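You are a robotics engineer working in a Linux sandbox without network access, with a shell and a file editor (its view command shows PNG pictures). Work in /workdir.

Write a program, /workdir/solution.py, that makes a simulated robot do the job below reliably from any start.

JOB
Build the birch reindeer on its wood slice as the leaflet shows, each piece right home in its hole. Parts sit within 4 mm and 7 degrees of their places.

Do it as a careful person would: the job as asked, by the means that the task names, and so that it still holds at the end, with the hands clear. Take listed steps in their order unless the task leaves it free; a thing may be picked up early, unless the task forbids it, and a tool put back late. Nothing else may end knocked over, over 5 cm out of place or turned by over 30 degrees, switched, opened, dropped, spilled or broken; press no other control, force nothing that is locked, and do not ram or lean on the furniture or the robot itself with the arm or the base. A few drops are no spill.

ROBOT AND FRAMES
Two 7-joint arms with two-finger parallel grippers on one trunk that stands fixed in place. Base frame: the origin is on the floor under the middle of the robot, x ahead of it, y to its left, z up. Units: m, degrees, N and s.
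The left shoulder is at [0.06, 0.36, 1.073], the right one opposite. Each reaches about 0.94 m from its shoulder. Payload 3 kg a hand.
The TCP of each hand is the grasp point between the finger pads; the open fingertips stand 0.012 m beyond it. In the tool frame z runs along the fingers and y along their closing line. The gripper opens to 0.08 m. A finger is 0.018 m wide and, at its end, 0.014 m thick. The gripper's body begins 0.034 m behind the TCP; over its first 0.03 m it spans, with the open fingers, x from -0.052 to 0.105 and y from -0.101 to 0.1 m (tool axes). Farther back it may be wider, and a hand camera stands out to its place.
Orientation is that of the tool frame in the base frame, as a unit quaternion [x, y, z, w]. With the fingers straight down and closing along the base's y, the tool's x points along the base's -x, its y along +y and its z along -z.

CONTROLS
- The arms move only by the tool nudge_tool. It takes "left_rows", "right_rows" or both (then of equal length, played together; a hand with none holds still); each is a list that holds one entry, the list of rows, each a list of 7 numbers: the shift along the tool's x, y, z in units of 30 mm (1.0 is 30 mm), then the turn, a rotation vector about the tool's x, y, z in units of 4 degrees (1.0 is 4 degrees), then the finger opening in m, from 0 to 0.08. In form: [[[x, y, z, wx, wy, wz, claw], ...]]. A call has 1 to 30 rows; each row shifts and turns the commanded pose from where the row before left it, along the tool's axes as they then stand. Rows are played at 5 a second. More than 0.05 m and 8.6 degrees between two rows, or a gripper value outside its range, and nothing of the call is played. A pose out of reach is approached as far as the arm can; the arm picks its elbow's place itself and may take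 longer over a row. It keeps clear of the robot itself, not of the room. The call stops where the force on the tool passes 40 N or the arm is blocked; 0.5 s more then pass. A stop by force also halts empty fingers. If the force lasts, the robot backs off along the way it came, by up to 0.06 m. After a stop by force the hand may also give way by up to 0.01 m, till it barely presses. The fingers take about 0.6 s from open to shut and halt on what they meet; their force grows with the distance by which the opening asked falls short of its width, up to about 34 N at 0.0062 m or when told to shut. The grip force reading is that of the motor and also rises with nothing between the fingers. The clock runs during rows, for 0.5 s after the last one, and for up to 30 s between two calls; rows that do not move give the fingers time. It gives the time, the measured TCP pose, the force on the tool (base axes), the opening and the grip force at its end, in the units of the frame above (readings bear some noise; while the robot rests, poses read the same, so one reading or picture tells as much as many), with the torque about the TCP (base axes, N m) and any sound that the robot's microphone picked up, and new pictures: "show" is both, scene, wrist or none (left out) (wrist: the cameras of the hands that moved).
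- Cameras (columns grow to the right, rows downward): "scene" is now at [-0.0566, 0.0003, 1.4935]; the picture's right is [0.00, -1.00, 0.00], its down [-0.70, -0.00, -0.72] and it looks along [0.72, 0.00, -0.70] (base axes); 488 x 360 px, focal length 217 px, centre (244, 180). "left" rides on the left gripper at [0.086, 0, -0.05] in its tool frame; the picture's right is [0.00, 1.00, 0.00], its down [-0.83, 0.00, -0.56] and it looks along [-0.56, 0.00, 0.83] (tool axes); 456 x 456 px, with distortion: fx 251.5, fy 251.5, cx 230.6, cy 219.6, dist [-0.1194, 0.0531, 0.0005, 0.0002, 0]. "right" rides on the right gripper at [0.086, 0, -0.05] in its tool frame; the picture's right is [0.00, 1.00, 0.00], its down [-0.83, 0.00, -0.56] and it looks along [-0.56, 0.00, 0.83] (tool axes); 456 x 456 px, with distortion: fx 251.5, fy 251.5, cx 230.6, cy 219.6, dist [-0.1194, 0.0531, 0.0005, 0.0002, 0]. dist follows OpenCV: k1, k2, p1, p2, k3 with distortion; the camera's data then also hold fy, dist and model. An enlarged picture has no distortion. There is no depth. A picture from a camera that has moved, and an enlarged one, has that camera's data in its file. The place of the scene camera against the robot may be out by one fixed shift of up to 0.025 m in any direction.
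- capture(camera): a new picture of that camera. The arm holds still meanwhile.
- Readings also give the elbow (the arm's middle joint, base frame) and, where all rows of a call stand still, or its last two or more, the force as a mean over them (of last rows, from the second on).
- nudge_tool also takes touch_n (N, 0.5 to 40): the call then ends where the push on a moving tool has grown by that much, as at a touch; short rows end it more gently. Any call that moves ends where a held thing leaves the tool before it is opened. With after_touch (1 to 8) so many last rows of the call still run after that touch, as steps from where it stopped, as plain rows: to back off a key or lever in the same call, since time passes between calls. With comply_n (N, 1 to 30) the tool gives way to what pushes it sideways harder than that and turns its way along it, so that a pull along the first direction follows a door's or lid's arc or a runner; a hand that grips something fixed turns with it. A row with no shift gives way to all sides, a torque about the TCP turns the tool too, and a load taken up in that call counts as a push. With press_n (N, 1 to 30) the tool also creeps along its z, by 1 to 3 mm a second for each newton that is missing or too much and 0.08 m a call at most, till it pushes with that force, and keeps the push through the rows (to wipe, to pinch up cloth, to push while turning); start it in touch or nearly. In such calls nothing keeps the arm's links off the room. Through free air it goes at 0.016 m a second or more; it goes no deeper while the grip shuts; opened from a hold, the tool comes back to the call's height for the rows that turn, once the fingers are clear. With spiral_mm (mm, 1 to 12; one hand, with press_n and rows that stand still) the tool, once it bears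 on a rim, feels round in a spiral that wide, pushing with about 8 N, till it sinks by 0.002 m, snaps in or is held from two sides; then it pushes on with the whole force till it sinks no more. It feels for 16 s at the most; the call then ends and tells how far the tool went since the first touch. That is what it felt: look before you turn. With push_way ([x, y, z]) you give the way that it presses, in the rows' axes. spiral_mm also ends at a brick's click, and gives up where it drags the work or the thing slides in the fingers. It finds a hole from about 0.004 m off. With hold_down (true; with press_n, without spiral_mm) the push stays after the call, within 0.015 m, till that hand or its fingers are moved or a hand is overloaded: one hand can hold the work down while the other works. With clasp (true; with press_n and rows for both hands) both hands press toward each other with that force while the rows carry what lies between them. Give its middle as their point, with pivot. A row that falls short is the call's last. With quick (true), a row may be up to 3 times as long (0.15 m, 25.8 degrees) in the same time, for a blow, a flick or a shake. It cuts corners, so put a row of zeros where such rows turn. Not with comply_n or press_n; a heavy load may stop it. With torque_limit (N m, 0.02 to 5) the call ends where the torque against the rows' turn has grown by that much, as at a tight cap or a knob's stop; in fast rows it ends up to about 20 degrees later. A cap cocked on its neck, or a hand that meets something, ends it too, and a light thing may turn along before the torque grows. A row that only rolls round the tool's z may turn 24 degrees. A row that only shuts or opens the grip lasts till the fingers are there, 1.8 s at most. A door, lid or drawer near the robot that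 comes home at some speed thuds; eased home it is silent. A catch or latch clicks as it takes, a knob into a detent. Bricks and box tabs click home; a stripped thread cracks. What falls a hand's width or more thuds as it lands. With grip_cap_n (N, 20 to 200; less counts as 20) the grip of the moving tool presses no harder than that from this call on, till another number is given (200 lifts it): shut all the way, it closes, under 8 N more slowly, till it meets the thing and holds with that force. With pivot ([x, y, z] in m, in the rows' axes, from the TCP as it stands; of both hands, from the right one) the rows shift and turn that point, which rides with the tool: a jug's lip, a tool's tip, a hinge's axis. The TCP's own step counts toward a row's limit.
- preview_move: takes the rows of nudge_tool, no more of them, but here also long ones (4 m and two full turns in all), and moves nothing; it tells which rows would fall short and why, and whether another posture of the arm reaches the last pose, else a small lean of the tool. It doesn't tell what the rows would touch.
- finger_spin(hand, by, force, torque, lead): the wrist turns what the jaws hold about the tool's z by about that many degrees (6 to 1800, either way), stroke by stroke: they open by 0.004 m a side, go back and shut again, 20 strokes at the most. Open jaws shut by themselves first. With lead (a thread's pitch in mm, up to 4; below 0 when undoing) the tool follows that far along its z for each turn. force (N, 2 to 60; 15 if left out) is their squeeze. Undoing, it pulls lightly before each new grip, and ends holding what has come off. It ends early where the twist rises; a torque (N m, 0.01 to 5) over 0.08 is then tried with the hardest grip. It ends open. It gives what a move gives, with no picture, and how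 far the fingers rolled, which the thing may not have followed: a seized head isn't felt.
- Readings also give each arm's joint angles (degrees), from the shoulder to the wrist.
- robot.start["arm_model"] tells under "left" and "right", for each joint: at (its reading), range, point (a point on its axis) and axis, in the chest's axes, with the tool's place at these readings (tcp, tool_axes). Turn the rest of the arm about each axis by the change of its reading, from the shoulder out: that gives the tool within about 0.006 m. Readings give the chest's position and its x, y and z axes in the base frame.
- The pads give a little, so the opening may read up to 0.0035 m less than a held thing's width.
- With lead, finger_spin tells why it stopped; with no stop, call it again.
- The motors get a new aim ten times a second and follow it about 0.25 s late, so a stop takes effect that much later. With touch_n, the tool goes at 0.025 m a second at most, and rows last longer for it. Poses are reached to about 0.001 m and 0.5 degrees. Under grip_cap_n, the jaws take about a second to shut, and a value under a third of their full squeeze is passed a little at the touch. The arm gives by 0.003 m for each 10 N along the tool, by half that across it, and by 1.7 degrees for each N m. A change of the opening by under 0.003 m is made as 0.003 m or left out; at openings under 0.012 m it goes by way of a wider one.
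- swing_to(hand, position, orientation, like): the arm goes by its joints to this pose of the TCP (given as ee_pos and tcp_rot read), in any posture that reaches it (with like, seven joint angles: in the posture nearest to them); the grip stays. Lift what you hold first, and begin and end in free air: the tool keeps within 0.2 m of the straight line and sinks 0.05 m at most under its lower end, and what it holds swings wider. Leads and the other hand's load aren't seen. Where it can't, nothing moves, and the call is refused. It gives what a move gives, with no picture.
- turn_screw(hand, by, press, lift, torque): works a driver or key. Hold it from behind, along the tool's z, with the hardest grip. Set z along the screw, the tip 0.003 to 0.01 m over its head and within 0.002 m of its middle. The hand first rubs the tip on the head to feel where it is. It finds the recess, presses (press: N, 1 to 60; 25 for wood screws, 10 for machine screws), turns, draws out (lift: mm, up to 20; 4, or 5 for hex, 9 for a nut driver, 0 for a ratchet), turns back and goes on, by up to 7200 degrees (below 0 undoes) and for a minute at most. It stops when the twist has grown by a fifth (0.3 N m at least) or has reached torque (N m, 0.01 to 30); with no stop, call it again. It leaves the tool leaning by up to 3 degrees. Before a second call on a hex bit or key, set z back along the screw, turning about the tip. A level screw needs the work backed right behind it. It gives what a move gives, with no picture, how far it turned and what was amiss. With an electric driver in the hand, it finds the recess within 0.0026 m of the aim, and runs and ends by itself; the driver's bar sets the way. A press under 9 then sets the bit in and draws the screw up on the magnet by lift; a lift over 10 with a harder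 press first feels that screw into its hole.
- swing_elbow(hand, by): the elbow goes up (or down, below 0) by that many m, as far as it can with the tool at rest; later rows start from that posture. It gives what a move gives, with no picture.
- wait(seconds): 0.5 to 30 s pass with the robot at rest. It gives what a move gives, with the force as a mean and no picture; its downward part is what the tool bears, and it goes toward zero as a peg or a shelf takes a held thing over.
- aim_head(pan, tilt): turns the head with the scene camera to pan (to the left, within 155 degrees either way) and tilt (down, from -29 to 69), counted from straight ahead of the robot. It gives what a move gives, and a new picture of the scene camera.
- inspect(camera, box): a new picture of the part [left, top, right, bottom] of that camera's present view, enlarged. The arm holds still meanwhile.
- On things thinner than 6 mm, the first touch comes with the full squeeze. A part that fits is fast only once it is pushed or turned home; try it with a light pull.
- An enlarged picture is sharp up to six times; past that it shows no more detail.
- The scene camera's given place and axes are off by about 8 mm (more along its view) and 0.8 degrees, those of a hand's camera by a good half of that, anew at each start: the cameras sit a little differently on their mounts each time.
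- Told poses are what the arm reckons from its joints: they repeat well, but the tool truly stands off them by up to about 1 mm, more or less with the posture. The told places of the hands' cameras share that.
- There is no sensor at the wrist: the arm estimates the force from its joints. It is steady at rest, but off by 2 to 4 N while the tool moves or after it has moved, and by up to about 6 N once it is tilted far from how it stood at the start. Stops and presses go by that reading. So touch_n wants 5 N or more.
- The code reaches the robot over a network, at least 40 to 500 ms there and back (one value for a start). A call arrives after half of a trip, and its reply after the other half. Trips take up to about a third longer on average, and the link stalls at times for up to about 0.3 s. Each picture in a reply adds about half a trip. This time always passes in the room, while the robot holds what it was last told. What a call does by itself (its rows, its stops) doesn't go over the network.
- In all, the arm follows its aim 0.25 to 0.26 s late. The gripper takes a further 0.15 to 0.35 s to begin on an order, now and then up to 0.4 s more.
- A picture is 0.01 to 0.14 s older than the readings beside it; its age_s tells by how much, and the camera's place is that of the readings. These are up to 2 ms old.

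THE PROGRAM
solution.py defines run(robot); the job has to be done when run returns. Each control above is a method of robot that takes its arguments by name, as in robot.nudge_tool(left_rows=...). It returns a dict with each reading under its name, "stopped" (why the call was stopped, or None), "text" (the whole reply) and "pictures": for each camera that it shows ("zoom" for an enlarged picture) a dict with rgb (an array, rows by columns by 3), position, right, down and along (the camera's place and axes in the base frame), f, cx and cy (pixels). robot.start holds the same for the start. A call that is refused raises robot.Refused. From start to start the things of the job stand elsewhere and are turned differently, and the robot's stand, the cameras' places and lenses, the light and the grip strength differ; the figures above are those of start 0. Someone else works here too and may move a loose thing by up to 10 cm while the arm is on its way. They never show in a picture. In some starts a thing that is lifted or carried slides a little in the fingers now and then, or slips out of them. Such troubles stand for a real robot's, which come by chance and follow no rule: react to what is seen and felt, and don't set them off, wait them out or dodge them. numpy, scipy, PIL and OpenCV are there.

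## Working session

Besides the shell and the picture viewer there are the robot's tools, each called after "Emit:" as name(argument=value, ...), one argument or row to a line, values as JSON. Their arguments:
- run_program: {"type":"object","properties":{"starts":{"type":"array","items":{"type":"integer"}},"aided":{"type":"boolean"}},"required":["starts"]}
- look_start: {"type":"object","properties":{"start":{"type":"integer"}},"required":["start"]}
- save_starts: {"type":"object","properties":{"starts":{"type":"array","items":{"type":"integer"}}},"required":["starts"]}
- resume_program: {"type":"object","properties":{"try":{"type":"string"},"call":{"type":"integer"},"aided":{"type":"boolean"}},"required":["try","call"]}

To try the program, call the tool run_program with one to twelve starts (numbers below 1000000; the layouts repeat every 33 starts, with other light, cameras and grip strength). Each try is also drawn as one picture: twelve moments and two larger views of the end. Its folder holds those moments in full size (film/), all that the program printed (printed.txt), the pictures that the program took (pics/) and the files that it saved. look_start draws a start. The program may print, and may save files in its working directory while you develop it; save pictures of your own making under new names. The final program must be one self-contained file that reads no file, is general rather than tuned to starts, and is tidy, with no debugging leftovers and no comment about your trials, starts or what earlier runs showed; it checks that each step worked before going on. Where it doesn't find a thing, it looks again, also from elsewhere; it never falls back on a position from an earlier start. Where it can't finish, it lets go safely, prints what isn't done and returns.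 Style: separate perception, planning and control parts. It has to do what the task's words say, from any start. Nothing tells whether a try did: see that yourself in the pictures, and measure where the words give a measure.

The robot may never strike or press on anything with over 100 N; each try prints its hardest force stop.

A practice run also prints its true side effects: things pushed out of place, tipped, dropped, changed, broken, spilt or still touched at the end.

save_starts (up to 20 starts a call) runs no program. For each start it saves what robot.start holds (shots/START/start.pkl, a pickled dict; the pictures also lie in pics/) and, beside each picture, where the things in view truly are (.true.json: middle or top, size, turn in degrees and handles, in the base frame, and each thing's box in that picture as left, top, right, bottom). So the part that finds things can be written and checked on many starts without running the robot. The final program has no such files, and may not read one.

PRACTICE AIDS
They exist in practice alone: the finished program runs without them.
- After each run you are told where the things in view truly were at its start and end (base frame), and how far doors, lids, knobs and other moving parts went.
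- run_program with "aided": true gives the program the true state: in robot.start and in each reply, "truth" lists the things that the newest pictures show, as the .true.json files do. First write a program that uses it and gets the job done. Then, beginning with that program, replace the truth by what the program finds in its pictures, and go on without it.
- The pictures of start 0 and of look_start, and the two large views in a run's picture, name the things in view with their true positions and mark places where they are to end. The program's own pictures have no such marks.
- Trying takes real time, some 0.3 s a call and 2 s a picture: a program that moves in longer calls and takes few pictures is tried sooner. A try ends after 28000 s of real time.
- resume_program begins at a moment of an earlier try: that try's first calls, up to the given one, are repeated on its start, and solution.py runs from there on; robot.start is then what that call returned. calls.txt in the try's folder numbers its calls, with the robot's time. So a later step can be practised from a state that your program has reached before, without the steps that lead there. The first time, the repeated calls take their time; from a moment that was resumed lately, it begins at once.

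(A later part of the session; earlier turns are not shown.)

```bash
cd /workdir && cat src/00_head* src/10_geometry* src/20_models*
```

```text
"""Builds the birch reindeer on its wood slice, in the leaflet's order.

Parts: geometry, part models, perception, planning, control, and the job itself.
Lengths are in m, angles in degrees, poses are 4x4 matrices in the robot's base frame.
"""
import collections
import contextlib
import copy
import functools
import itertools
from dataclasses import dataclass, field, replace

import cv2
import numpy as np
from scipy import ndimage
from scipy.optimize import least_squares
from scipy.spatial import cKDTree
from scipy.spatial.transform import Rotation

MM = 0.001
X, Y, Z = np.eye(3)
WORKSPACE = ((0.46, 1.02), (-0.52, 0.64))   # the stretch of x and y that the hands can work on
TABLE_GUESS = 0.74                          # the table's height, till it is measured
TALLEST = 0.275                             # the leaflets' height
LEAFLET_LEAN = 27                           # how far from upright they stand, at the least


class Trouble(Exception):
    """A step did not work out; the message says what was seen or felt."""


class NoRoute(Trouble):
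    """A hand has no free way to a goal."""


class Refusal(NoRoute):
    """The robot would not make a move."""


# ======================================================================================
# Geometry
# ======================================================================================

def unit(v):
    v = np.asarray(v, float)
    return v / np.maximum(np.linalg.norm(v, axis=-1, keepdims=True), 1e-12)


def frame(rotation=None, position=(0, 0, 0)):
    pose = np.eye(4)
    if rotation is not None:
        pose[:3, :3] = rotation
    pose[:3, 3] = position
    return pose


def shift(x=0.0, y=0.0, z=0.0):
    return frame(None, (x, y, z))


def turn(axis, degrees):
    return frame(Rotation.from_rotvec(unit(axis) * np.radians(degrees)).as_matrix())


def inverse(pose):
    return np.linalg.inv(pose)


def apply(pose, points):
    return np.asarray(points) @ pose[:3, :3].T + pose[:3, 3]


def moved(pose, offset):
    """The pose shifted by an offset in base axes."""
    return shift(*offset) @ pose


def twisted(pose, step):
    """The pose after a small shift and rotation vector (radians), both in its own axes."""
    return pose @ frame(Rotation.from_rotvec(step[3:]).as_matrix(), step[:3])


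def nudged(pose, steps, axes=np.eye(3)):
    """The pose after each of many small shifts and turns about its origin, given in other axes."""
    poses = np.tile(pose, (len(steps), 1, 1))
    poses[:, :3, :3] = Rotation.from_rotvec(steps[:, 3:] @ axes.T).as_matrix() @ pose[:3, :3]
    poses[:, :3, 3] += steps[:, :3] @ axes.T
    return poses


def difference(a, b):
    """The step for which twisted(a, step) is b."""
    rel = inverse(a) @ b
    return np.r_[rel[:3, 3], Rotation.from_matrix(rel[:3, :3]).as_rotvec()]


def gap(a, b):
    """Distance and angle between two poses."""
    step = difference(a, b)
    return np.linalg.norm(step[:3]), np.degrees(np.linalg.norm(step[3:]))


def line(a, b, stride, turning=7.0):
    """Poses on the straight way from a to b, at most a stride and so many degrees apart."""
    (distance, angle), step = gap(a, b), difference(a, b)
    count = int(max(distance / stride, angle / turning)) + 1
    return [twisted(a, step * (k + 1) / count) for k in range(count)]


def angle_between(u, v):
    return np.degrees(np.arccos(np.clip(unit(u) @ unit(v), -1, 1)))


def heading(direction):
    return np.degrees(np.arctan2(direction[1], direction[0]))


def wrap(degrees):
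    return (degrees + 180) % 360 - 180


def ramp(values, low, high):
    return np.clip((values - low) / (high - low), 0, 1)


def spread(points, count):
    """An even selection of so many points."""
    return points[np.linspace(0, len(points) - 1, min(count, len(points))).astype(int)]


def swing(u, v):
    """The smallest rotation that takes direction u to direction v."""
    axis = np.cross(u, v)
    return turn(axis, angle_between(u, v)) if np.linalg.norm(axis) > 1e-9 else np.eye(4)


@dataclass
class Solid:
    """A box, optionally cut round: about one axis (a cylinder) or about its origin (a ball)."""
    low: np.ndarray
    high: np.ndarray
    pose: np.ndarray = field(default_factory=lambda: np.eye(4))
    round_axes: np.ndarray = None
    radius: float = 0.0

    def at(self, pose):
        return Solid(self.low, self.high, pose @ self.pose, self.round_axes, self.radius)

    def grown(self, margin):
        return Solid(self.low - margin, self.high + margin, self.pose, self.round_axes, self.radius + margin)

    def local(self, points):
        return (points - self.pose[:3, 3]) @ self.pose[:3, :3]

    def distance(self, points):
        """Signed distance of points from the surface, never overrated."""
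        p = self.local(points)
        out = np.maximum(self.low - p, p - self.high)
        if self.round_axes is not None:
            radial = np.linalg.norm(p * self.round_axes, axis=-1, keepdims=True) - self.radius
            flat = np.where(self.round_axes > 0, out, -1.0).max(-1, keepdims=True)
            along = np.where(self.round_axes > 0, -1.0, out).max(-1, keepdims=True)
            out = np.concatenate([np.maximum(radial, flat), along], -1)
        return np.linalg.norm(np.maximum(out, 0), axis=-1) + np.minimum(out.max(-1), 0)

    def span(self, origin, directions):
        """How far along rays from one origin they enter and leave; enter > leave for a miss."""
        o, d = self.local(origin), directions @ self.pose[:3, :3]
        d = np.where(np.abs(d) < 1e-9, 1e-9, d)
        a, b = (self.low - o) / d, (self.high - o) / d
        enter, leave = np.minimum(a, b).max(-1), np.maximum(a, b).min(-1)
        if self.round_axes is not None:
            o, d = o * self.round_axes, d * self.round_axes
            square = (d * d).sum(-1)
            middle = -(d @ o) / square
            half = middle ** 2 - (o @ o - self.radius ** 2) / square
            root = np.sqrt(np.maximum(half, 0))
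            enter = np.where(half > 0, np.maximum(enter, middle - root), np.inf)
            leave = np.minimum(leave, middle + root)
        return enter, leave

    def surface(self, spacing):
        """Points spread over the surface."""
        counts = np.ceil((self.high - self.low) / spacing).astype(int) + 1
        ticks = [np.linspace(a, b, n) for a, b, n in zip(self.low, self.high, counts)]
        p = np.stack(np.meshgrid(*ticks, indexing="ij"), -1).reshape(-1, 3)
        p = p[(np.isclose(p, self.low) | np.isclose(p, self.high)).any(1)]
        if self.round_axes is not None:
            radial = np.linalg.norm(p * self.round_axes, axis=1, keepdims=True)
            p = p * np.where(self.round_axes > 0, np.minimum(1, self.radius / (radial + 1e-9)), 1)
        return apply(self.pose, p)


def box(low, high):
    return Solid(np.array(low) * MM, np.array(high) * MM)


def rod(radius, bottom, top):
    """An upright cylinder; sizes in mm, as for box, log and ball."""
    return Solid(np.array([-radius, -radius, bottom]) * MM, np.array([radius, radius, top]) * MM,
                 round_axes=X + Y, radius=radius * MM)


def log(radius, length, flat):
    """A cylinder along x, cut flat so far under its axis."""
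    return Solid(np.array([-length / 2, -radius, -flat]) * MM, np.array([length / 2, radius, radius]) * MM,
                 round_axes=Y + Z, radius=radius * MM)


def ball(radius):
    return Solid(-np.ones(3) * radius * MM, np.ones(3) * radius * MM, round_axes=np.ones(3), radius=radius * MM)


def hidden(eye, points, solids, slack=0.6 * MM):
    """Which points one of the solids hides from the eye."""
    reach = np.linalg.norm(points - eye, axis=-1)
    directions = (points - eye) / reach[..., None]
    covered = np.zeros(reach.shape, bool)
    for solid in solids:
        enter, leave = solid.span(eye, directions)
        covered |= np.minimum(leave, reach) - np.maximum(enter, 0) > slack
    return covered


class Hull:
    """Solids that move together, for telling how clear they are of other things."""

    def __init__(self, solids, spacing):
        self.solids = solids
        self.points = np.concatenate([s.surface(spacing) for s in solids])
        self.low, self.high = self.points.min(0), self.points.max(0)

    def clearance(self, points, enough):
        for axis in (2, 0, 1):
            points = points[(points[:, axis] > self.low[axis] - enough) & (points[:, axis] < self.high[axis] + enough)]
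        return min([enough] + [s.distance(points).min() for s in self.solids if len(points)])


# ======================================================================================
# Models of the kit and of the gripper (sizes in mm)
#
# A part's z points out of the hole that it sits in, and a log's x the way the reindeer faces.
# An edge is an array of samples: a point, the tangent there, and the way to its dark side, if any.
# ======================================================================================

PALE, RED, DARK, NOT_TABLE = range(4)
DOWN = frame(np.diag([-1.0, 1.0, -1.0]))
SPINS = [turn(Z, a) for a in range(0, 360, 15)]
FULLY_OPEN = 0.08
FINGER_CORNERS = np.array([(9, 9.6), (6.6, 12.4)]) * MM        # x and z of the fingertip's outline
SKIM, CLOSE_SKIM = 2.3 * MM, 1.0 * MM                         # how far over the table it takes a low thing, and a flat one
PUSH_GAP = 5 * MM                                             # how far behind a thing the fingers come down to push it
LONGEST_LEVER = 42                                            # held farther from its middle, a log droops in the fingers
LEG_HOLES = [(42, 11), (42, -11), (-42, 11), (-42, -11)]


def at_mm(x=0.0, y=0.0, z=0.0):
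    return shift(x * MM, y * MM, z * MM)


def circle(centre, radius, axis=Z, count=36, dark=False):
    u = unit(np.cross(axis, Y if abs(axis[1]) < 0.9 else X))
    t = np.linspace(0, 2 * np.pi, count, endpoint=False)[:, None]
    out = np.cos(t) * u + np.sin(t) * np.cross(axis, u)
    return np.stack([(np.array(centre) + radius * out) * MM, np.cross(axis, out), -out * dark], 1)


def segment(a, b, count, dark=(0, 0, 0)):
    a, b = np.array(a, float), np.array(b, float)
    points = a + (np.arange(count)[:, None] + 0.7) / (count + 0.4) * (b - a)
    return np.stack([points * MM, np.tile(unit(b - a), (count, 1)), np.tile(dark, (count, 1))], 1)


def slot(x, y, length, width):
    middle = np.array([x, y, 0])
    corners = [middle + (i * width / 2, j * length / 2, 0) for i, j in ((1, 1), (-1, 1), (-1, -1), (1, -1))]
    return np.concatenate([segment(a, b, 5, unit(middle - (a + b) / 2))
                           for a, b in zip(corners, corners[1:] + corners[:1])])


def draped(edge, radius):
    """An edge drawn in plan, laid onto the top of a log of this radius."""
    y = edge[:, 0, 1]
    z = np.sqrt((radius * MM) ** 2 - y ** 2)
    edge[:, 0, 2] = z
    edge[:, 1:, 2] = -edge[:, 1:, 1] * (y / z)[:, None]
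    return edge


def placed_edge(pose, edge):
    edge = edge @ pose[:3, :3].T
    edge[:, 0] += pose[:3, 3]
    return edge


def log_edges(radius, length, flat):
    half = np.sqrt(radius ** 2 - flat ** 2)
    edges = []
    for s in (1, -1):
        end = circle((s * length / 2, 0, 0), radius, X, 48)
        edges += [end[end[:, 0, 2] > -flat * MM],
                  segment((s * length / 2, -half, -flat), (s * length / 2, half, -flat), 12),
                  segment((-length / 2, s * half, -flat), (length / 2, s * half, -flat), 16)]
    return edges


def box_edges(solid, spacing=2.0):
    corners = np.array(list(itertools.product(*zip(solid.low, solid.high))))
    return [segment(apply(solid.pose, a) / MM, apply(solid.pose, b) / MM, int(np.linalg.norm(b - a) / MM / spacing) + 1)
            for a, b in itertools.combinations(corners, 2) if np.count_nonzero(a != b) == 1]


def silhouette(solid, eye):
    """The edge along which the eye's rays graze a round solid."""
    across, r = solid.local(eye) / MM * solid.round_axes, solid.radius / MM
    distance = max(np.linalg.norm(across), r * 1.01)
    centre, breadth = unit(across) * r * r / distance, r * np.sqrt(1 - (r / distance) ** 2)
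    if solid.round_axes.all():
        return placed_edge(solid.pose, circle(centre, breadth, unit(across), 48))
    axis = 1 - solid.round_axes
    side = breadth * np.cross(axis, unit(across))
    a, b = axis * solid.low / MM + centre, axis * solid.high / MM + centre
    count = int(np.clip(np.linalg.norm(b - a) / 1.2, 12, 36))
    edge = np.concatenate([segment(a + s * side, b + s * side, count) for s in (1, -1)])
    return placed_edge(solid.pose, edge[(edge[:, 0] >= solid.low - 1e-6).all(1)])


@dataclass(eq=False)
class Grip:
    """Where the tool stands in a part's frame, how wide the part is there, and how much it is disliked."""
    pose: np.ndarray
    width: float
    cost: float = 0.0
    rough: bool = False     # the part may turn as the fingers shut, and then be thinner

    @property
    def opening(self):
        """How far the fingers open to come and to go."""
        return min(self.width + 12 * MM, FULLY_OPEN)


def grips_at(points, width, tilts, ways=(0,), heading=0):
    """Grips at points (x, z, cost) that close along y and are tilted about that line."""
    return [Grip(turn(Z, heading) @ at_mm(x, 0, z) @ turn(Y, sign * tilt) @ turn(Z, way) @ DOWN, width * MM, cost + 0.012 * tilt)
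            for x, z, cost in points for tilt in tilts for sign in ((1, -1) if tilt % 180 else (1,)) for way in ways]


def skimming(height, lean, skim):
    """The tool over a point that is so high above the table, leaning towards x, its fingertips no lower than the skim."""
    sine, cosine = abs(np.sin(np.radians(lean))), np.cos(np.radians(lean))
    back = ((FINGER_CORNERS @ (sine, cosine)).max() + skim - height) / cosine
    return turn(Y, lean) @ shift(z=max(0.0, back)) @ DOWN


def grips_lying(rest, z, width, leans, skim=SKIM):
    """Grips at a point on the axis of a part that has fallen into a rest along x."""
    point = apply(rest, z * MM * Z)
    return [Grip(inverse(rest) @ shift(*point) @ skimming(point[2], lean, skim) @ turn(Z, way), width * MM, 2.5)
            for lean in leans for way in (0, 180)]


@dataclass(eq=False)
class Kind:
    """All that is known beforehand about one kind of thing."""
    name: str
    colour: int
    solids: list
    rests: list                                       # poses on a table at z = 0, the usual one first
    edges: list = field(default_factory=list)
    rounded: list = field(default_factory=list)       # solids whose silhouette shows
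    spots: list = field(default_factory=list)         # dark marks
    spins: bool = False                               # it is the same all round its z
    twins: list = field(default_factory=list)         # other turns that leave it the same
    grips: list = field(default_factory=list)
    entry: float = 0.0                                # how far it travels from its hole's mouth to home
    hole_x: float = 0.0                               # where along x it is plugged together
    count: int = 1
    propped: int = 0                                  # in so many of the first rests it is in a block, or balanced

    def __post_init__(self):
        self.firm_rests = self.rests[self.propped:]
        self.points = np.concatenate([s.surface(4 * MM) for s in self.solids])
        self.tip = np.array([self.hole_x, 0, self.points[:, 2].min()])
        self.size = np.linalg.norm(self.points, axis=1).max()
        self.symmetries = np.array([twin @ spin for twin in [np.eye(4)] + self.twins
                                    for spin in (SPINS if self.spins else SPINS[:1])])

    def distance(self, points):
        return np.min([s.distance(points) for s in self.solids], 0)

    def apart(self, a, b):
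        """How far the shape at one pose lies from the shape at another, at the most."""
        marks = np.array([self.points[:, 2].min() * Z, self.points[:, 2].max() * Z]) if self.spins else self.points[::7]
        return np.linalg.norm(apply(a, marks) - apply(b, marks), axis=1).max()

    def tidied(self, pose):
        """The same placing with its y level, for a kind that is the same all round."""
        return pose @ turn(Z, heading(pose[2, :2])) if self.spins and abs(pose[2, 2]) < 0.99 else pose

    def aligned(self, pose, other):
        """The same placing, turned as much like another as this kind's symmetry allows."""
        if not self.spins:
            return pose
        axis = pose[:3, 2] * (-1 if self.twins and pose[:3, 2] @ other[:3, 2] < 0 else 1)
        return frame((swing(other[:3, 2], axis) @ other)[:3, :3], pose[:3, 3])

    def at_rest(self, pose, table):
        """The rest on the table that is next to a pose; None if there is none near it."""
        for rest, twin in itertools.product(self.rests, self.symmetries[::len(SPINS) // 2 if self.spins else 1]):
            change = pose @ twin @ inverse(rest)
            if angle_between(change[:3, 2], Z) < 12 and abs(pose[2, 3] - table - rest[2, 3]) < 4 * MM:
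                return shift(*pose[:2, 3], table) @ turn(Z, heading(change[:3, 0])) @ rest
        return None

    def outline(self, pose, eye):
        """The edges that can be seen from the eye, in the part's own frame."""
        eye = apply(inverse(pose), eye)
        edge = np.concatenate(self.edges + [silhouette(s, eye) for s in self.rounded])
        return edge[(self.distance(edge[:, 0]) > -0.25 * MM) & ~hidden(eye, edge[:, 0], self.solids)]


def peg_kind(name, radius, length, standing, entry, count):
    half = length / 2
    shank, lying = rod(radius, 2 - half, half - 2), at_mm(z=radius) @ turn(Y, 90)
    return Kind(name, PALE, [shank, rod(radius - 2, -half, half)], [at_mm(z=standing + half), lying],
                [circle((0, 0, s * z), r, count=24) for s in (1, -1) for z, r in ((half, radius - 2), (half - 2, radius))],
                [shank], spins=True, twins=[turn(Y, 180)], entry=entry * MM, count=count, propped=int(standing > 0),
                grips=grips_at([(0, half - 11, 0), (0, half - 5, 0.3)], 2 * radius, range(0, 91, 15))
                + grips_lying(lying, half - 13, 2 * radius, (0, 15, 30, 45))
                + grips_lying(lying, 0, 2 * radius, (-20, 0, 20)))


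def log_kind(name, radius, length, flat, features, spots, entry, hole_x=0, knobs=()):
    trunk, half = log(radius, length, flat), length / 2
    farthest = min(half - 12, LONGEST_LEVER)
    places = [(f * farthest, 5, 1.5 * f * f) for f in np.linspace(-1, 1, 7)]
    grips = grips_at(places, 2 * radius, (0, 10, 20, 30, 45, 60), (0, 180))
    grips += [Grip(turn(X, roll) @ grip.pose, grip.width, grip.cost + 1.5) for roll in (12, -12)
              for grip in grips_at([(x, 8, cost) for x, _, cost in places], 2 * radius, (0, 15, 35), (0, 180))]
    grips += grips_at([(s * farthest, 0, 2) for s in (1, -1)], 2 * radius, (90, 120, 150, 180), (0, 180))
    if length * MM < FULLY_OPEN:
        grips += grips_at([(0, 6, 1.2)], length, (0, 15, 30, 45, 90, 135, 180), (0, 180), heading=90)
    return Kind(name, PALE, [trunk, *knobs],
                [at_mm(z=flat), at_mm(z=radius) @ turn(X, 180), at_mm(z=half) @ turn(Y, 90), at_mm(z=half) @ turn(Y, -90)],
                log_edges(radius, length, flat) + features, [trunk, *knobs], spots,
                grips=grips, entry=entry * MM, hole_x=hole_x * MM)


def pin_kind(name, colour, radius, length):
    head, shank = ball(radius), rod(2.5, 2 - length, 0)
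    lying = at_mm(z=radius) @ turn(Y, np.degrees(np.arccos((radius - 2.4) / (length - 2))))
    return Kind(name, colour, [head, shank, rod(1.3, -length, 0)], [at_mm(z=length), at_mm(z=radius) @ turn(Y, 180), lying],
                [circle((0, 0, -length), 1.25, count=12), circle((0, 0, 2 - length), 2.5, count=12)], [head, shank],
                spins=True, entry=(length - radius) * MM, propped=2,
                grips=grips_at([(0, 6, 0)], 2 * radius, range(0, 91, 10))
                + grips_lying(lying, 3, 2 * radius, (-40, -20, 0, 15, 30, 45)))


def antler_kind():
    def bar(a, b, width):
        along = np.array([b[0] - a[0], 0, b[1] - a[1]])
        return box((-width / 2, -2, 0), (width / 2, 2, np.linalg.norm(along))).at(at_mm(a[0], 0, a[1]) @ swing(Z, along))

    solids = [box((-4, -2, -14), (4, 2, 0)), box((-2.7, -0.9, -16), (2.7, 0.9, -13)), bar((0, 0), (22.2, 54.6), 6.9),
              bar((7.5, 16.3), (33.3, 23.8), 5.5), bar((14.5, 34.2), (37.7, 41.9), 5.5), bar((8.3, 24), (1.8, 49.1), 5.5)]
    grips = grips_at([(10, 28, 0), (13, 37, 0.3), (19, 47, 0.8), (3, 42, 1.0), (29, 39, 1.2), (25, 21, 1.2)],
                     4, (0, 15, 30, 45, 60, 90), (0, 180))
    grips += grips_at([(0, -7, 0.5)], 4, (90, 120, 150, 180), (0, 180))
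    lying = [at_mm(z=2) @ turn(Y, 90) @ turn(Z, side) for side in (90, -90)]
    grips += [grip for rest in lying for grip in grips_lying(rest, -8, 8, (-25, 0), CLOSE_SKIM)]
    return Kind("antler", DARK, solids, [at_mm(z=20.5), *lying], [edge for s in solids for edge in box_edges(s)],
                grips=grips, entry=14.5 * MM, count=2, propped=1)


SLICE = Kind("slice", NOT_TABLE, [rod(78, -24, 0)], [at_mm(z=24)],
             [circle((0, 0, 0), 78, count=60)] + [circle((x, y, 0), 6.2, count=24, dark=True) for x, y in LEG_HOLES],
             spots=[(x, y, 0) for x, y in LEG_HOLES])
LEG = peg_kind("leg", 6, 85, standing=6, entry=14, count=4)
NECK = peg_kind("neck", 8, 60, standing=0, entry=18, count=1)
BODY = log_kind("body", 26, 135, 17,
                [draped(circle((44, 0, 0), 8.15, dark=True), 26), draped(circle((-54, 0, 0), 2.65, count=20, dark=True), 26)]
                + [circle((x, y, -17), 6.2, count=12, dark=True) for x, y in LEG_HOLES],
                [(44, 0, 26), (-54, 0, 26)], entry=12)
HEAD = log_kind("head", 20, 72, 14,
                [draped(slot(-14, y, 8.4, 4.4), 20) for y in (7.5, -7.5)]
                + [circle((36, 0, 0), 2.65, X, 20, dark=True), circle((-14, 0, -14), 8.15, dark=True)],
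                [(-14, 6, 19), (-14, -6, 19), (12, 14, 15), (12, -14, 15), (-14, 0, -14)], entry=14, hole_x=-14,
                knobs=[ball(3).at(at_mm(12, y, 13.4)) for y in (13.4, -13.4)])
COLLAR = Kind("collar", RED, [rod(14.8, -6.8, 6.8)], [at_mm(z=7), at_mm(z=15) @ turn(Y, 90)],
              [circle((0, 0, z), r) for z in (6.8, -6.8) for r in (14.75, 9.2)], [rod(14.9, -6.5, 6.5)],
              spins=True, twins=[turn(Y, 180)], entry=42 * MM,
              grips=grips_at([(0, 10.5, 0)], 30, (0, 15, 30, 45)) + grips_at([(0, 0, 1)], 30, (45, 90)))
TAIL = pin_kind("tail", PALE, 11, 29.5)
NOSE = pin_kind("nose", RED, 10, 26.5)
ANTLER = antler_kind()
LEG_BLOCK = Kind("leg block", NOT_TABLE, [box((-75, -47.5, -20), (75, 47.5, 0))], [at_mm(z=20)])
ANTLER_BLOCK = Kind("antler block", NOT_TABLE, [box((-25, -88, -20), (25, 88, 0))], [at_mm(z=20)])
LOGS, PINS = (BODY, HEAD), (TAIL, NOSE)
KINDS = [SLICE, LEG_BLOCK, ANTLER_BLOCK, BODY, HEAD, LEG, NECK, TAIL, COLLAR, NOSE, ANTLER]


@dataclass(eq=False)
class Thing:
    kind: Kind
    pose: np.ndarray

    @property
    def position(self):
        return self.pose[:3, 3]

    @property
    def solids(self):
        return [s.at(self.pose) for s in self.kind.solids]

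    @property
    def points(self):
        return apply(self.pose, self.kind.points)

    @property
    def tip(self):
        return apply(self.pose, self.kind.tip)

    @property
    def mouth(self):
        """For a part in its seat: where its tip was as it began to enter."""
        return self.tip + self.kind.entry * self.pose[:3, 2]

    def at(self, pose):
        return Thing(self.kind, pose @ self.pose)


def centred(load, grip):
    """A part in the tool frame, after the fingers have drawn it to their middle."""
    pinched = apply(load.pose, grip.pose[:3, 3] * ((0, 0, 1) if load.kind.spins else 1))
    return load.at(shift(y=-pinched[1]))


def joined(things):
    """Things that are plugged together as one thing, in the first one's frame."""
    parts = [t.at(inverse(things[0].pose)) for t in things]
    edges = []
    for part in parts:
        edge = placed_edge(part.pose, np.concatenate(part.kind.edges))
        room = np.min([s.distance(edge[:, 0]) for p in parts if p is not part for s in p.solids] + [np.ones(len(edge))], 0)
        edges.append(edge[room > 0.6 * MM])
    return Thing(Kind(things[0].kind.name, PALE, [s for p in parts for s in p.solids], [], edges,
                      [s.at(p.pose) for p in parts for s in p.kind.rounded]), things[0].pose)


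@dataclass(eq=False)
class Seat:
    """Where a part belongs in its parent's frame, and which of the built parts show where that is."""
    kind: Kind
    parent: Kind
    pose: np.ndarray
    guides: tuple
    snug: bool = False      # a small plug, with little more than a millimetre of lead-in
    sag: np.ndarray = field(default_factory=lambda: np.eye(4))      # how it settles in the joints' play


SEATS = [*[Seat(LEG, SLICE, at_mm(x, y, 28.5), (SLICE, LEG)) for x, y in LEG_HOLES],
         Seat(BODY, SLICE, at_mm(z=76), (SLICE, LEG)),
         Seat(NECK, BODY, at_mm(44, 0, 38), (BODY,)),
         Seat(TAIL, BODY, at_mm(-54, 0, 37.5), (BODY, NECK), True),
         Seat(COLLAR, BODY, at_mm(44, 0, 33), (BODY, NECK)),
         Seat(HEAD, BODY, at_mm(58, 0, 68), (BODY, NECK), sag=at_mm(5, 0, -2) @ turn(Y, 10)),
         *[Seat(ANTLER, HEAD, at_mm(-14, 7.5 * side, 20) @ turn(Z, 90 * side), (HEAD,), True) for side in (1, -1)],
         Seat(NOSE, HEAD, at_mm(46) @ turn(Y, 90), (HEAD,), True)]


PALM = [box((-20, -101, -60), (20, 101, -34)), box((-31, -101, -115), (31, 101, -58)),
        box((-52, -35, -90), (-28, 35, -45)), rod(48, -200, -100), box((-40, -40, -165), (88, 40, -115))]
CAMERA_HOUSING = [box((73, -14, -85), (108, 14, -49)), box((20, -14, -100), (90, 14, -62))]
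CAMERA_MOUNT = frame(np.array([[0, -0.8271, -0.5621], [1, 0, 0], [0, -0.5621, 0.8271]]), (0.086, 0, -0.05))


def finger_solids(opening):
    """The fingers in the tool frame; the pad's far corners are cut off."""
    w = opening / MM / 2
    finger = [*[box((-x, w, -10), (x, w + 14, z)) for x, z in FINGER_CORNERS / MM],
              box((-10.5, w + 4, -36), (10.5, w + 27, -20)), box((-10, w + 3, -20), (10, w + 20, -9))]
    return finger + [s.at(turn(Z, 180)) for s in finger]


@functools.cache
def gripper_hulls(opening):
    return [Hull(finger_solids(opening), 5 * MM), Hull(PALM, 12 * MM), Hull(CAMERA_HOUSING, 12 * MM)]


def room_around(hulls, points, enough):
    return min(hull.clearance(points, enough) for hull in hulls)


def fits(kind, grip):
    """Whether the gripper can come to a grip and shut on it without touching the part elsewhere."""
    points = apply(inverse(grip.pose), kind.points)
    coming = np.concatenate([points + back * MM * Z for back in (0, 15, 30, 45)])
    return (room_around(gripper_hulls(grip.width + 4 * MM), points, 5 * MM) > 1.5 * MM
            and room_around(gripper_hulls(grip.opening), coming, 5 * MM) > 3 * MM)


@functools.cache
def usable_grips(kind):
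    return [grip for grip in kind.grips if fits(kind, grip)]


def rough_grips(part):
    """Grips from above at all headings, that do no more than get hold of a part as it lies."""
    points, grips = part.points, []
    middle = part.position if part.kind.spins else points.mean(0)
    height, skim = middle[2] - points[:, 2].min(), CLOSE_SKIM if part.kind is ANTLER else SKIM
    for towards, lean in itertools.product(range(0, 360, 15), (-48, -35, -18, 0, 18, 35, 48)):
        tool = shift(*middle) @ turn(Z, towards) @ skimming(height, lean, skim)
        x, y, _ = apply(inverse(tool), points).T
        between = y[np.abs(x) < 13 * MM]
        width = round(np.ptp(between), 3)
        pose = inverse(part.pose) @ tool @ shift(y=between.min() + width / 2)
        grips.append(Grip(pose, width, width / (25 * MM) + abs(lean) / 40, rough=True))
    return [grip for grip in grips if grip.width < FULLY_OPEN - 10 * MM and fits(part.kind, grip)]


def pushing_grips(part, way):
    """Ways to set nearly shut fingers just behind a part, so as to push it in a level direction."""
    rear, grips = part.position + ((part.points - part.position) @ way).min() * way, []
    for aside, back, spin in itertools.product((0, 20, -20, 35, -35), (0, 25), range(0, 360, 90)):
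        tool = (shift(*rear) @ turn(Z, heading(way)) @ at_mm(-(26 if spin % 180 else 10.5), 0, 12) @ shift(-PUSH_GAP)
                @ turn(X, aside) @ turn(Y, -back) @ turn(Z, spin) @ DOWN)
        grips.append(Grip(inverse(part.pose) @ tool, 0.0, rough=True))
    return [grip for grip in grips if fits(part.kind, grip)]


@functools.cache
def passing_costs(kind):
    """For each two grips on a part: how tight it is for one hand to give by one and the other to take by the other."""
    grips = usable_grips(kind)
    shapes = [apply(g.pose, np.concatenate([hull.points for hull in gripper_hulls(g.opening)])) for g in grips]
    room = np.zeros((len(grips), len(grips)))
    for (i, a), (j, b) in itertools.combinations(enumerate(grips), 2):
        if angle_between(a.pose[:3, 2], b.pose[:3, 2]) > 85 and gap(a.pose, b.pose)[0] > 22 * MM:
            room[i, j] = room[j, i] = room_around(gripper_hulls(a.opening), apply(inverse(a.pose), shapes[j]), 20 * MM)
    return np.where(room > 5 * MM, 2 * (1 - room / (20 * MM)) ** 2, np.inf)
```

```bash
cd /workdir && cat src/30_perception*
```

```text
# ======================================================================================
# Perception
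# ======================================================================================

@dataclass(eq=False)
class View:
    """An undistorted picture from a hand's camera, and how that hand stood."""
    image: np.ndarray
    focal: float
    centre: np.ndarray
    tool: np.ndarray
    mount: np.ndarray
    hand_solids: list       # what there is of the robot's hands and their loads

    @property
    def camera(self):
        return self.tool @ self.mount

    @property
    def eye(self):
        return self.camera[:3, 3]

    def shifted(self, offset):
        return replace(self, tool=moved(self.tool, offset))

    def project(self, points):
        """Pixels and depths of points."""
        p = apply(inverse(self.camera), points)
        depth = np.maximum(p[..., 2], 1e-3)
        return p[..., :2] / depth[..., None] * self.focal + self.centre, depth

    def inside(self, pixels, margin=0):
        return ((pixels >= margin) & (pixels < np.array(self.image.shape[1::-1]) - 1 - margin)).all(-1)

    def framing(self, point, radius):
        """The focal length and centre of an enlargement that shows so much around a point."""
        pixel, depth = self.project(point)
        zoom = np.clip(len(self.image) * depth / (2 * radius * self.focal), 1, 6)
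        return self.focal * zoom, (self.centre - pixel) * zoom + len(self.image) / 2

    def covered(self, solids, margin):
        """The pixels that show these solids, or lie within a margin of them."""
        mask = np.zeros(self.image.shape[:2], np.uint8)
        for solid in solids:
            pixels, depth = self.project(solid.surface(10 * MM))
            if (depth > 0.01).any():
                cv2.fillConvexPoly(mask, cv2.convexHull(pixels[depth > 0.01].astype(np.int32)), 1)
        return cv2.dilate(mask, np.ones((2 * margin + 1,) * 2, np.uint8)) > 0


# ---------- the whole table, by colour ----------

def redness(colours):
    return ramp(np.log(colours + 4) @ np.float32([0.5, -1, 0.5]), 0.15, 0.35)


def colour_shares(image):
    """How far each pixel is of each colour class, judged against the table, which is the bluest thing."""
    image = cv2.GaussianBlur(image, (0, 0), 0.7)
    logs = np.log(image + 4)
    warmth = logs[..., 0] - logs[..., 2]
    warmth = warmth - np.median(warmth[warmth < np.percentile(warmth, 5) + 0.2])
    light = logs.mean(-1)
    dip = cv2.morphologyEx(light, cv2.MORPH_BLACKHAT, cv2.getStructuringElement(cv2.MORPH_ELLIPSE, (27, 27)))
    solid, red, brown = ramp(warmth, 0.16, 0.32), redness(image), ramp(warmth, 0.76, 0.9)
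    dark = ramp(dip + 0.15 * ramp(warmth, 0.4, 0.7), 0.2, 0.5) * ramp(warmth, 0.1, 0.25) * (1 - red)
    return np.stack([solid * (1 - brown) * (1 - red), red * solid, dark, solid])


class Template:
    """Points at which a thing in a given rest shows its colour, lacks it, and has dark marks."""

    def __init__(self, kind, rest):
        self.kind, self.rest = kind, rest
        low, high = apply(rest, kind.points).min(0), apply(rest, kind.points).max(0)
        floor = 22 * MM if kind in (LEG, ANTLER) and rest is kind.rests[0] else 0.5 * MM
        box_low = np.maximum(low - 5 * MM, (-1, -1, floor))
        local = apply(inverse(rest), np.random.default_rng(0).uniform(box_low, high + 5 * MM, (40000, 3)))
        depth = kind.distance(local)
        core = kind.solids[0].distance(local) if kind in PINS else depth
        inside, outside = (core < -0.8 * MM) & (core > -4 * MM), (depth > 2 * MM) & (depth < 5 * MM)
        eyes = [apply(inverse(rest) @ turn(Z, a), (400, 0, 900)) for a in range(0, 360, 45)]
        outside &= sum(~hidden(eye, local - unit(eye), kind.solids) for eye in eyes) >= 3
        if kind is COLLAR:
            radial = np.hypot(local[:, 0], local[:, 1])
            inside, outside = inside & (radial > 10 * MM), outside | ((radial < 4 * MM) & (depth < 0))
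        self.inside, self.outside = spread(local[inside], 90), spread(local[outside], 90)
        spots = np.array(kind.spots).reshape(-1, 3) * MM
        self.spots = spots[apply(rest, spots)[:, 2] > high[2] - 8 * MM]
        self.anchor = apply(rest, np.array((11, 0, 27)) * MM if kind is ANTLER else np.zeros(3))
        self.round = kind.spins and abs(rest[2, 2]) > 0.99
        self.half_width = 2.5 * MM if kind is ANTLER else (high - low)[:2].min() / 2


class Survey:
    """What a set of wide views shows of the table. Things are sought only at points that pass a given test."""

    def __init__(self, views, table, worth_a_look):
        self.views, self.table, self.worth_a_look = views, table, worth_a_look
        self.shares = [colour_shares(v.image) for v in views]
        self.blind = [v.covered(v.hand_solids, 12) for v in views]
        self.random = np.random.default_rng(0)

    def sample(self, points, colour, blind=None):
        """Over the views that show each point: the mean and the least share of a colour, and the least
        share of anything but table. All are nan where no view shows the point."""
        total, count = np.zeros((2,) + points.shape[:-1], np.float32)
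        least, solid = np.ones((2,) + points.shape[:-1], np.float32)
        for view, shares, mask in zip(self.views, self.shares, blind or self.blind):
            pixels, _ = view.project(points)
            seen = view.inside(pixels)
            u, v = (pixels[seen] + 0.5).astype(int).T
            seen[seen] = shown = ~mask[v, u]
            u, v = u[shown], v[shown]
            total[seen] += shares[colour][v, u]
            count[seen] += 1
            least[seen] = np.minimum(least[seen], shares[colour][v, u])
            solid[seen] = np.minimum(solid[seen], shares[NOT_TABLE][v, u])
        return np.where(count > 0, [total / np.maximum(count, 1), least, solid], np.nan)

    def grid(self, spacing, height):
        (x0, x1), (y0, y1) = WORKSPACE
        return np.stack(np.meshgrid(np.arange(x0, x1, spacing), np.arange(y0, y1, spacing), self.table + height,
                                    indexing="ij"), -1)[:, :, 0]

    def score(self, template, poses):
        """How well a thing at each of these poses agrees with the views, from 0 to a little over 1."""
        def at(points):
            return points @ poses[:, :3, :3].transpose(0, 2, 1) + poses[:, None, :3, 3]

        colour = template.kind.colour
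        mean, _, solid = self.sample(at(template.inside), colour)
        inside = np.nan_to_num(mean * (0.4 + 0.6 * solid), nan=0.3).mean(1)
        outside = np.nan_to_num(self.sample(at(template.outside), colour)[1], nan=0.5).mean(1)
        score = inside * (1 - outside)
        if len(template.spots):
            score *= 0.8 + 0.3 * np.nan_to_num(self.sample(at(template.spots), DARK)[0]).mean(1)
        return score

    def seeds(self, template, level):
        """Poses worth a try: the middles of patches of the right colour and breadth, at all headings."""
        spacing = 2 * MM if template.half_width < 16 * MM else 4 * MM
        grid = self.grid(spacing, level + template.anchor[2])
        mean, _, solid = self.sample(grid, template.kind.colour)
        patch = (mean > 0.55) & (solid > 0.3)
        if template.kind is not ANTLER:
            holes, count = ndimage.label(~patch)
            small = ndimage.sum_labels(~patch, holes, np.arange(count + 1)) * spacing ** 2 < 900 * MM ** 2
            patch |= small[holes]
        breadth = ndimage.distance_transform_edt(patch) * spacing
        ridge = breadth >= ndimage.maximum_filter(breadth, 3) - 0.3 * spacing
        places = grid[ridge & (breadth > 0.5 * template.half_width) & (breadth < 1.4 * template.half_width + 5 * MM)]
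        places = places[self.worth_a_look(places)]
        headings = [0] if template.round else range(0, 360, 12) if template.kind.grips else range(0, 180, 6)
        poses = np.array([turn(Z, a) @ moved(template.rest, -template.anchor) for a in headings])
        poses = np.repeat(poses[None], len(places), 0)
        poses[..., :3, 3] += places[:, None]
        return poses.reshape(-1, 4, 4)

    def polish(self, template, pose, free):
        """Climbs to the best score near a pose; a free thing may also rise and lean."""
        reach = np.array([3 * MM, 3 * MM, 4 * MM * free, 0.15 * free, 0.15 * free, 0.12 * (not template.round)])
        for scale in (1, 1, 0.7, 0.5, 0.3, 0.2) * (1 + free):
            steps = self.random.normal(size=(40, 6)) * reach * scale
            steps[0] = 0
            poses = nudged(pose, steps)
            scores = self.score(template, poses)
            pose = poses[scores.argmax()]
        return scores.max(), pose

    def candidates(self, template, level=0.0, free=False):
        poses = self.seeds(template, level)
        found = []
        if len(poses):
            scores = self.score(template, poses)
            while len(found) < 2 * template.kind.count + 3 and scores.max() > 0.2:
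                best = poses[scores.argmax()]
                found.append((*self.polish(template, best, free), template))
                near = np.linalg.norm(poses[:, :3, 3] - best[:3, 3], axis=1) < 14 * MM
                scores[near & (poses[:, :3, 0] @ best[:3, 0] > 0.5)] = 0
        return found

    def find(self, wanted, known=(), refuted=()):
        """Looks for so many things of each kind, in their usual rests first; they may not overlap known ones. What is
        like a refuted one counts for less, and so does an antler that stands outside its block."""
        things = []

        def missing(kind):
            return wanted[kind] - sum(t.kind is kind for t in things)

        def discounted(score, pose, template):
            thing = Thing(template.kind, pose)
            doubts = sum(t.kind is thing.kind and t.kind.apart(t.pose, pose) < 12 * MM for t in refuted)
            if thing.kind is ANTLER and template.rest is ANTLER.rests[0]:
                doubts += 2 * (not any(t.kind is ANTLER_BLOCK and t.solids[0].distance(thing.tip) < 0 for t in things))
            return score * 0.7 ** doubts, pose, template

        def accept(found, least):
            for score, pose, template in sorted(itertools.starmap(discounted, found), key=lambda f: -f[0]):
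                core = apply(pose, template.inside)
                overlap = max([np.mean(t.kind.distance(apply(inverse(t.pose), core)) < 0) for t in [*known, *things]] + [0])
                if score > least and missing(template.kind) and overlap < 0.2:
                    things.append(Thing(template.kind, template.kind.tidied(pose)))

        usual = [c for kind in wanted if missing(kind) for c in self.candidates(template_of(kind, 0))]
        for least in (0.8, 0.62, 0.62):
            accept(usual, least)
        fallen = [(score - 0.05, pose, template) for kind in wanted if missing(kind) and kind.grips
                  for rest in range(len(kind.rests)) for level in (0, 21 * MM)
                  for score, pose, template in self.candidates(template_of(kind, rest), level, True)]
        accept(usual + fallen, 0.3)
        return things

    def clutter(self, things):
        """Points over all else that stands on the table, as high as the views leave room for it.
        What stands at the back are the leaflets, and they lean away."""
        solids = [s for t in things for s in t.solids]
        blind = [mask | v.covered(solids, 5) for v, mask in zip(self.views, self.blind)]
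        grid = self.grid(6 * MM, 0)
        standing = ndimage.binary_opening(self.sample(grid + 6 * MM * Z, NOT_TABLE, blind)[1] > 0.4, np.ones((2, 2)))
        depth = np.cumsum(standing & (grid[..., 0] > 0.74), 0) * 6 * MM
        leaning = ndimage.binary_propagation(standing & (grid[..., 0] > 0.85), mask=standing & (grid[..., 0] > 0.8))
        ceiling = np.where(leaning, 20 * MM + depth / np.tan(np.radians(LEAFLET_LEAN)), TALLEST)
        points = [np.zeros((0, 3))]
        for height in np.arange(0.01, TALLEST, 0.01):
            rim = standing & ~ndimage.binary_erosion(standing)
            under = standing.copy()
            standing &= height < ceiling
            standing[standing] = ~(self.sample(grid[standing] + height * Z, NOT_TABLE, blind)[1] < 0.4)
            points.append(grid[rim | (under & ~standing)] + height * Z)
        return np.concatenate(points + [grid[standing][::3] + TALLEST * Z])


@functools.cache
def template_of(kind, rest):
    return Template(kind, kind.rests[rest])
```

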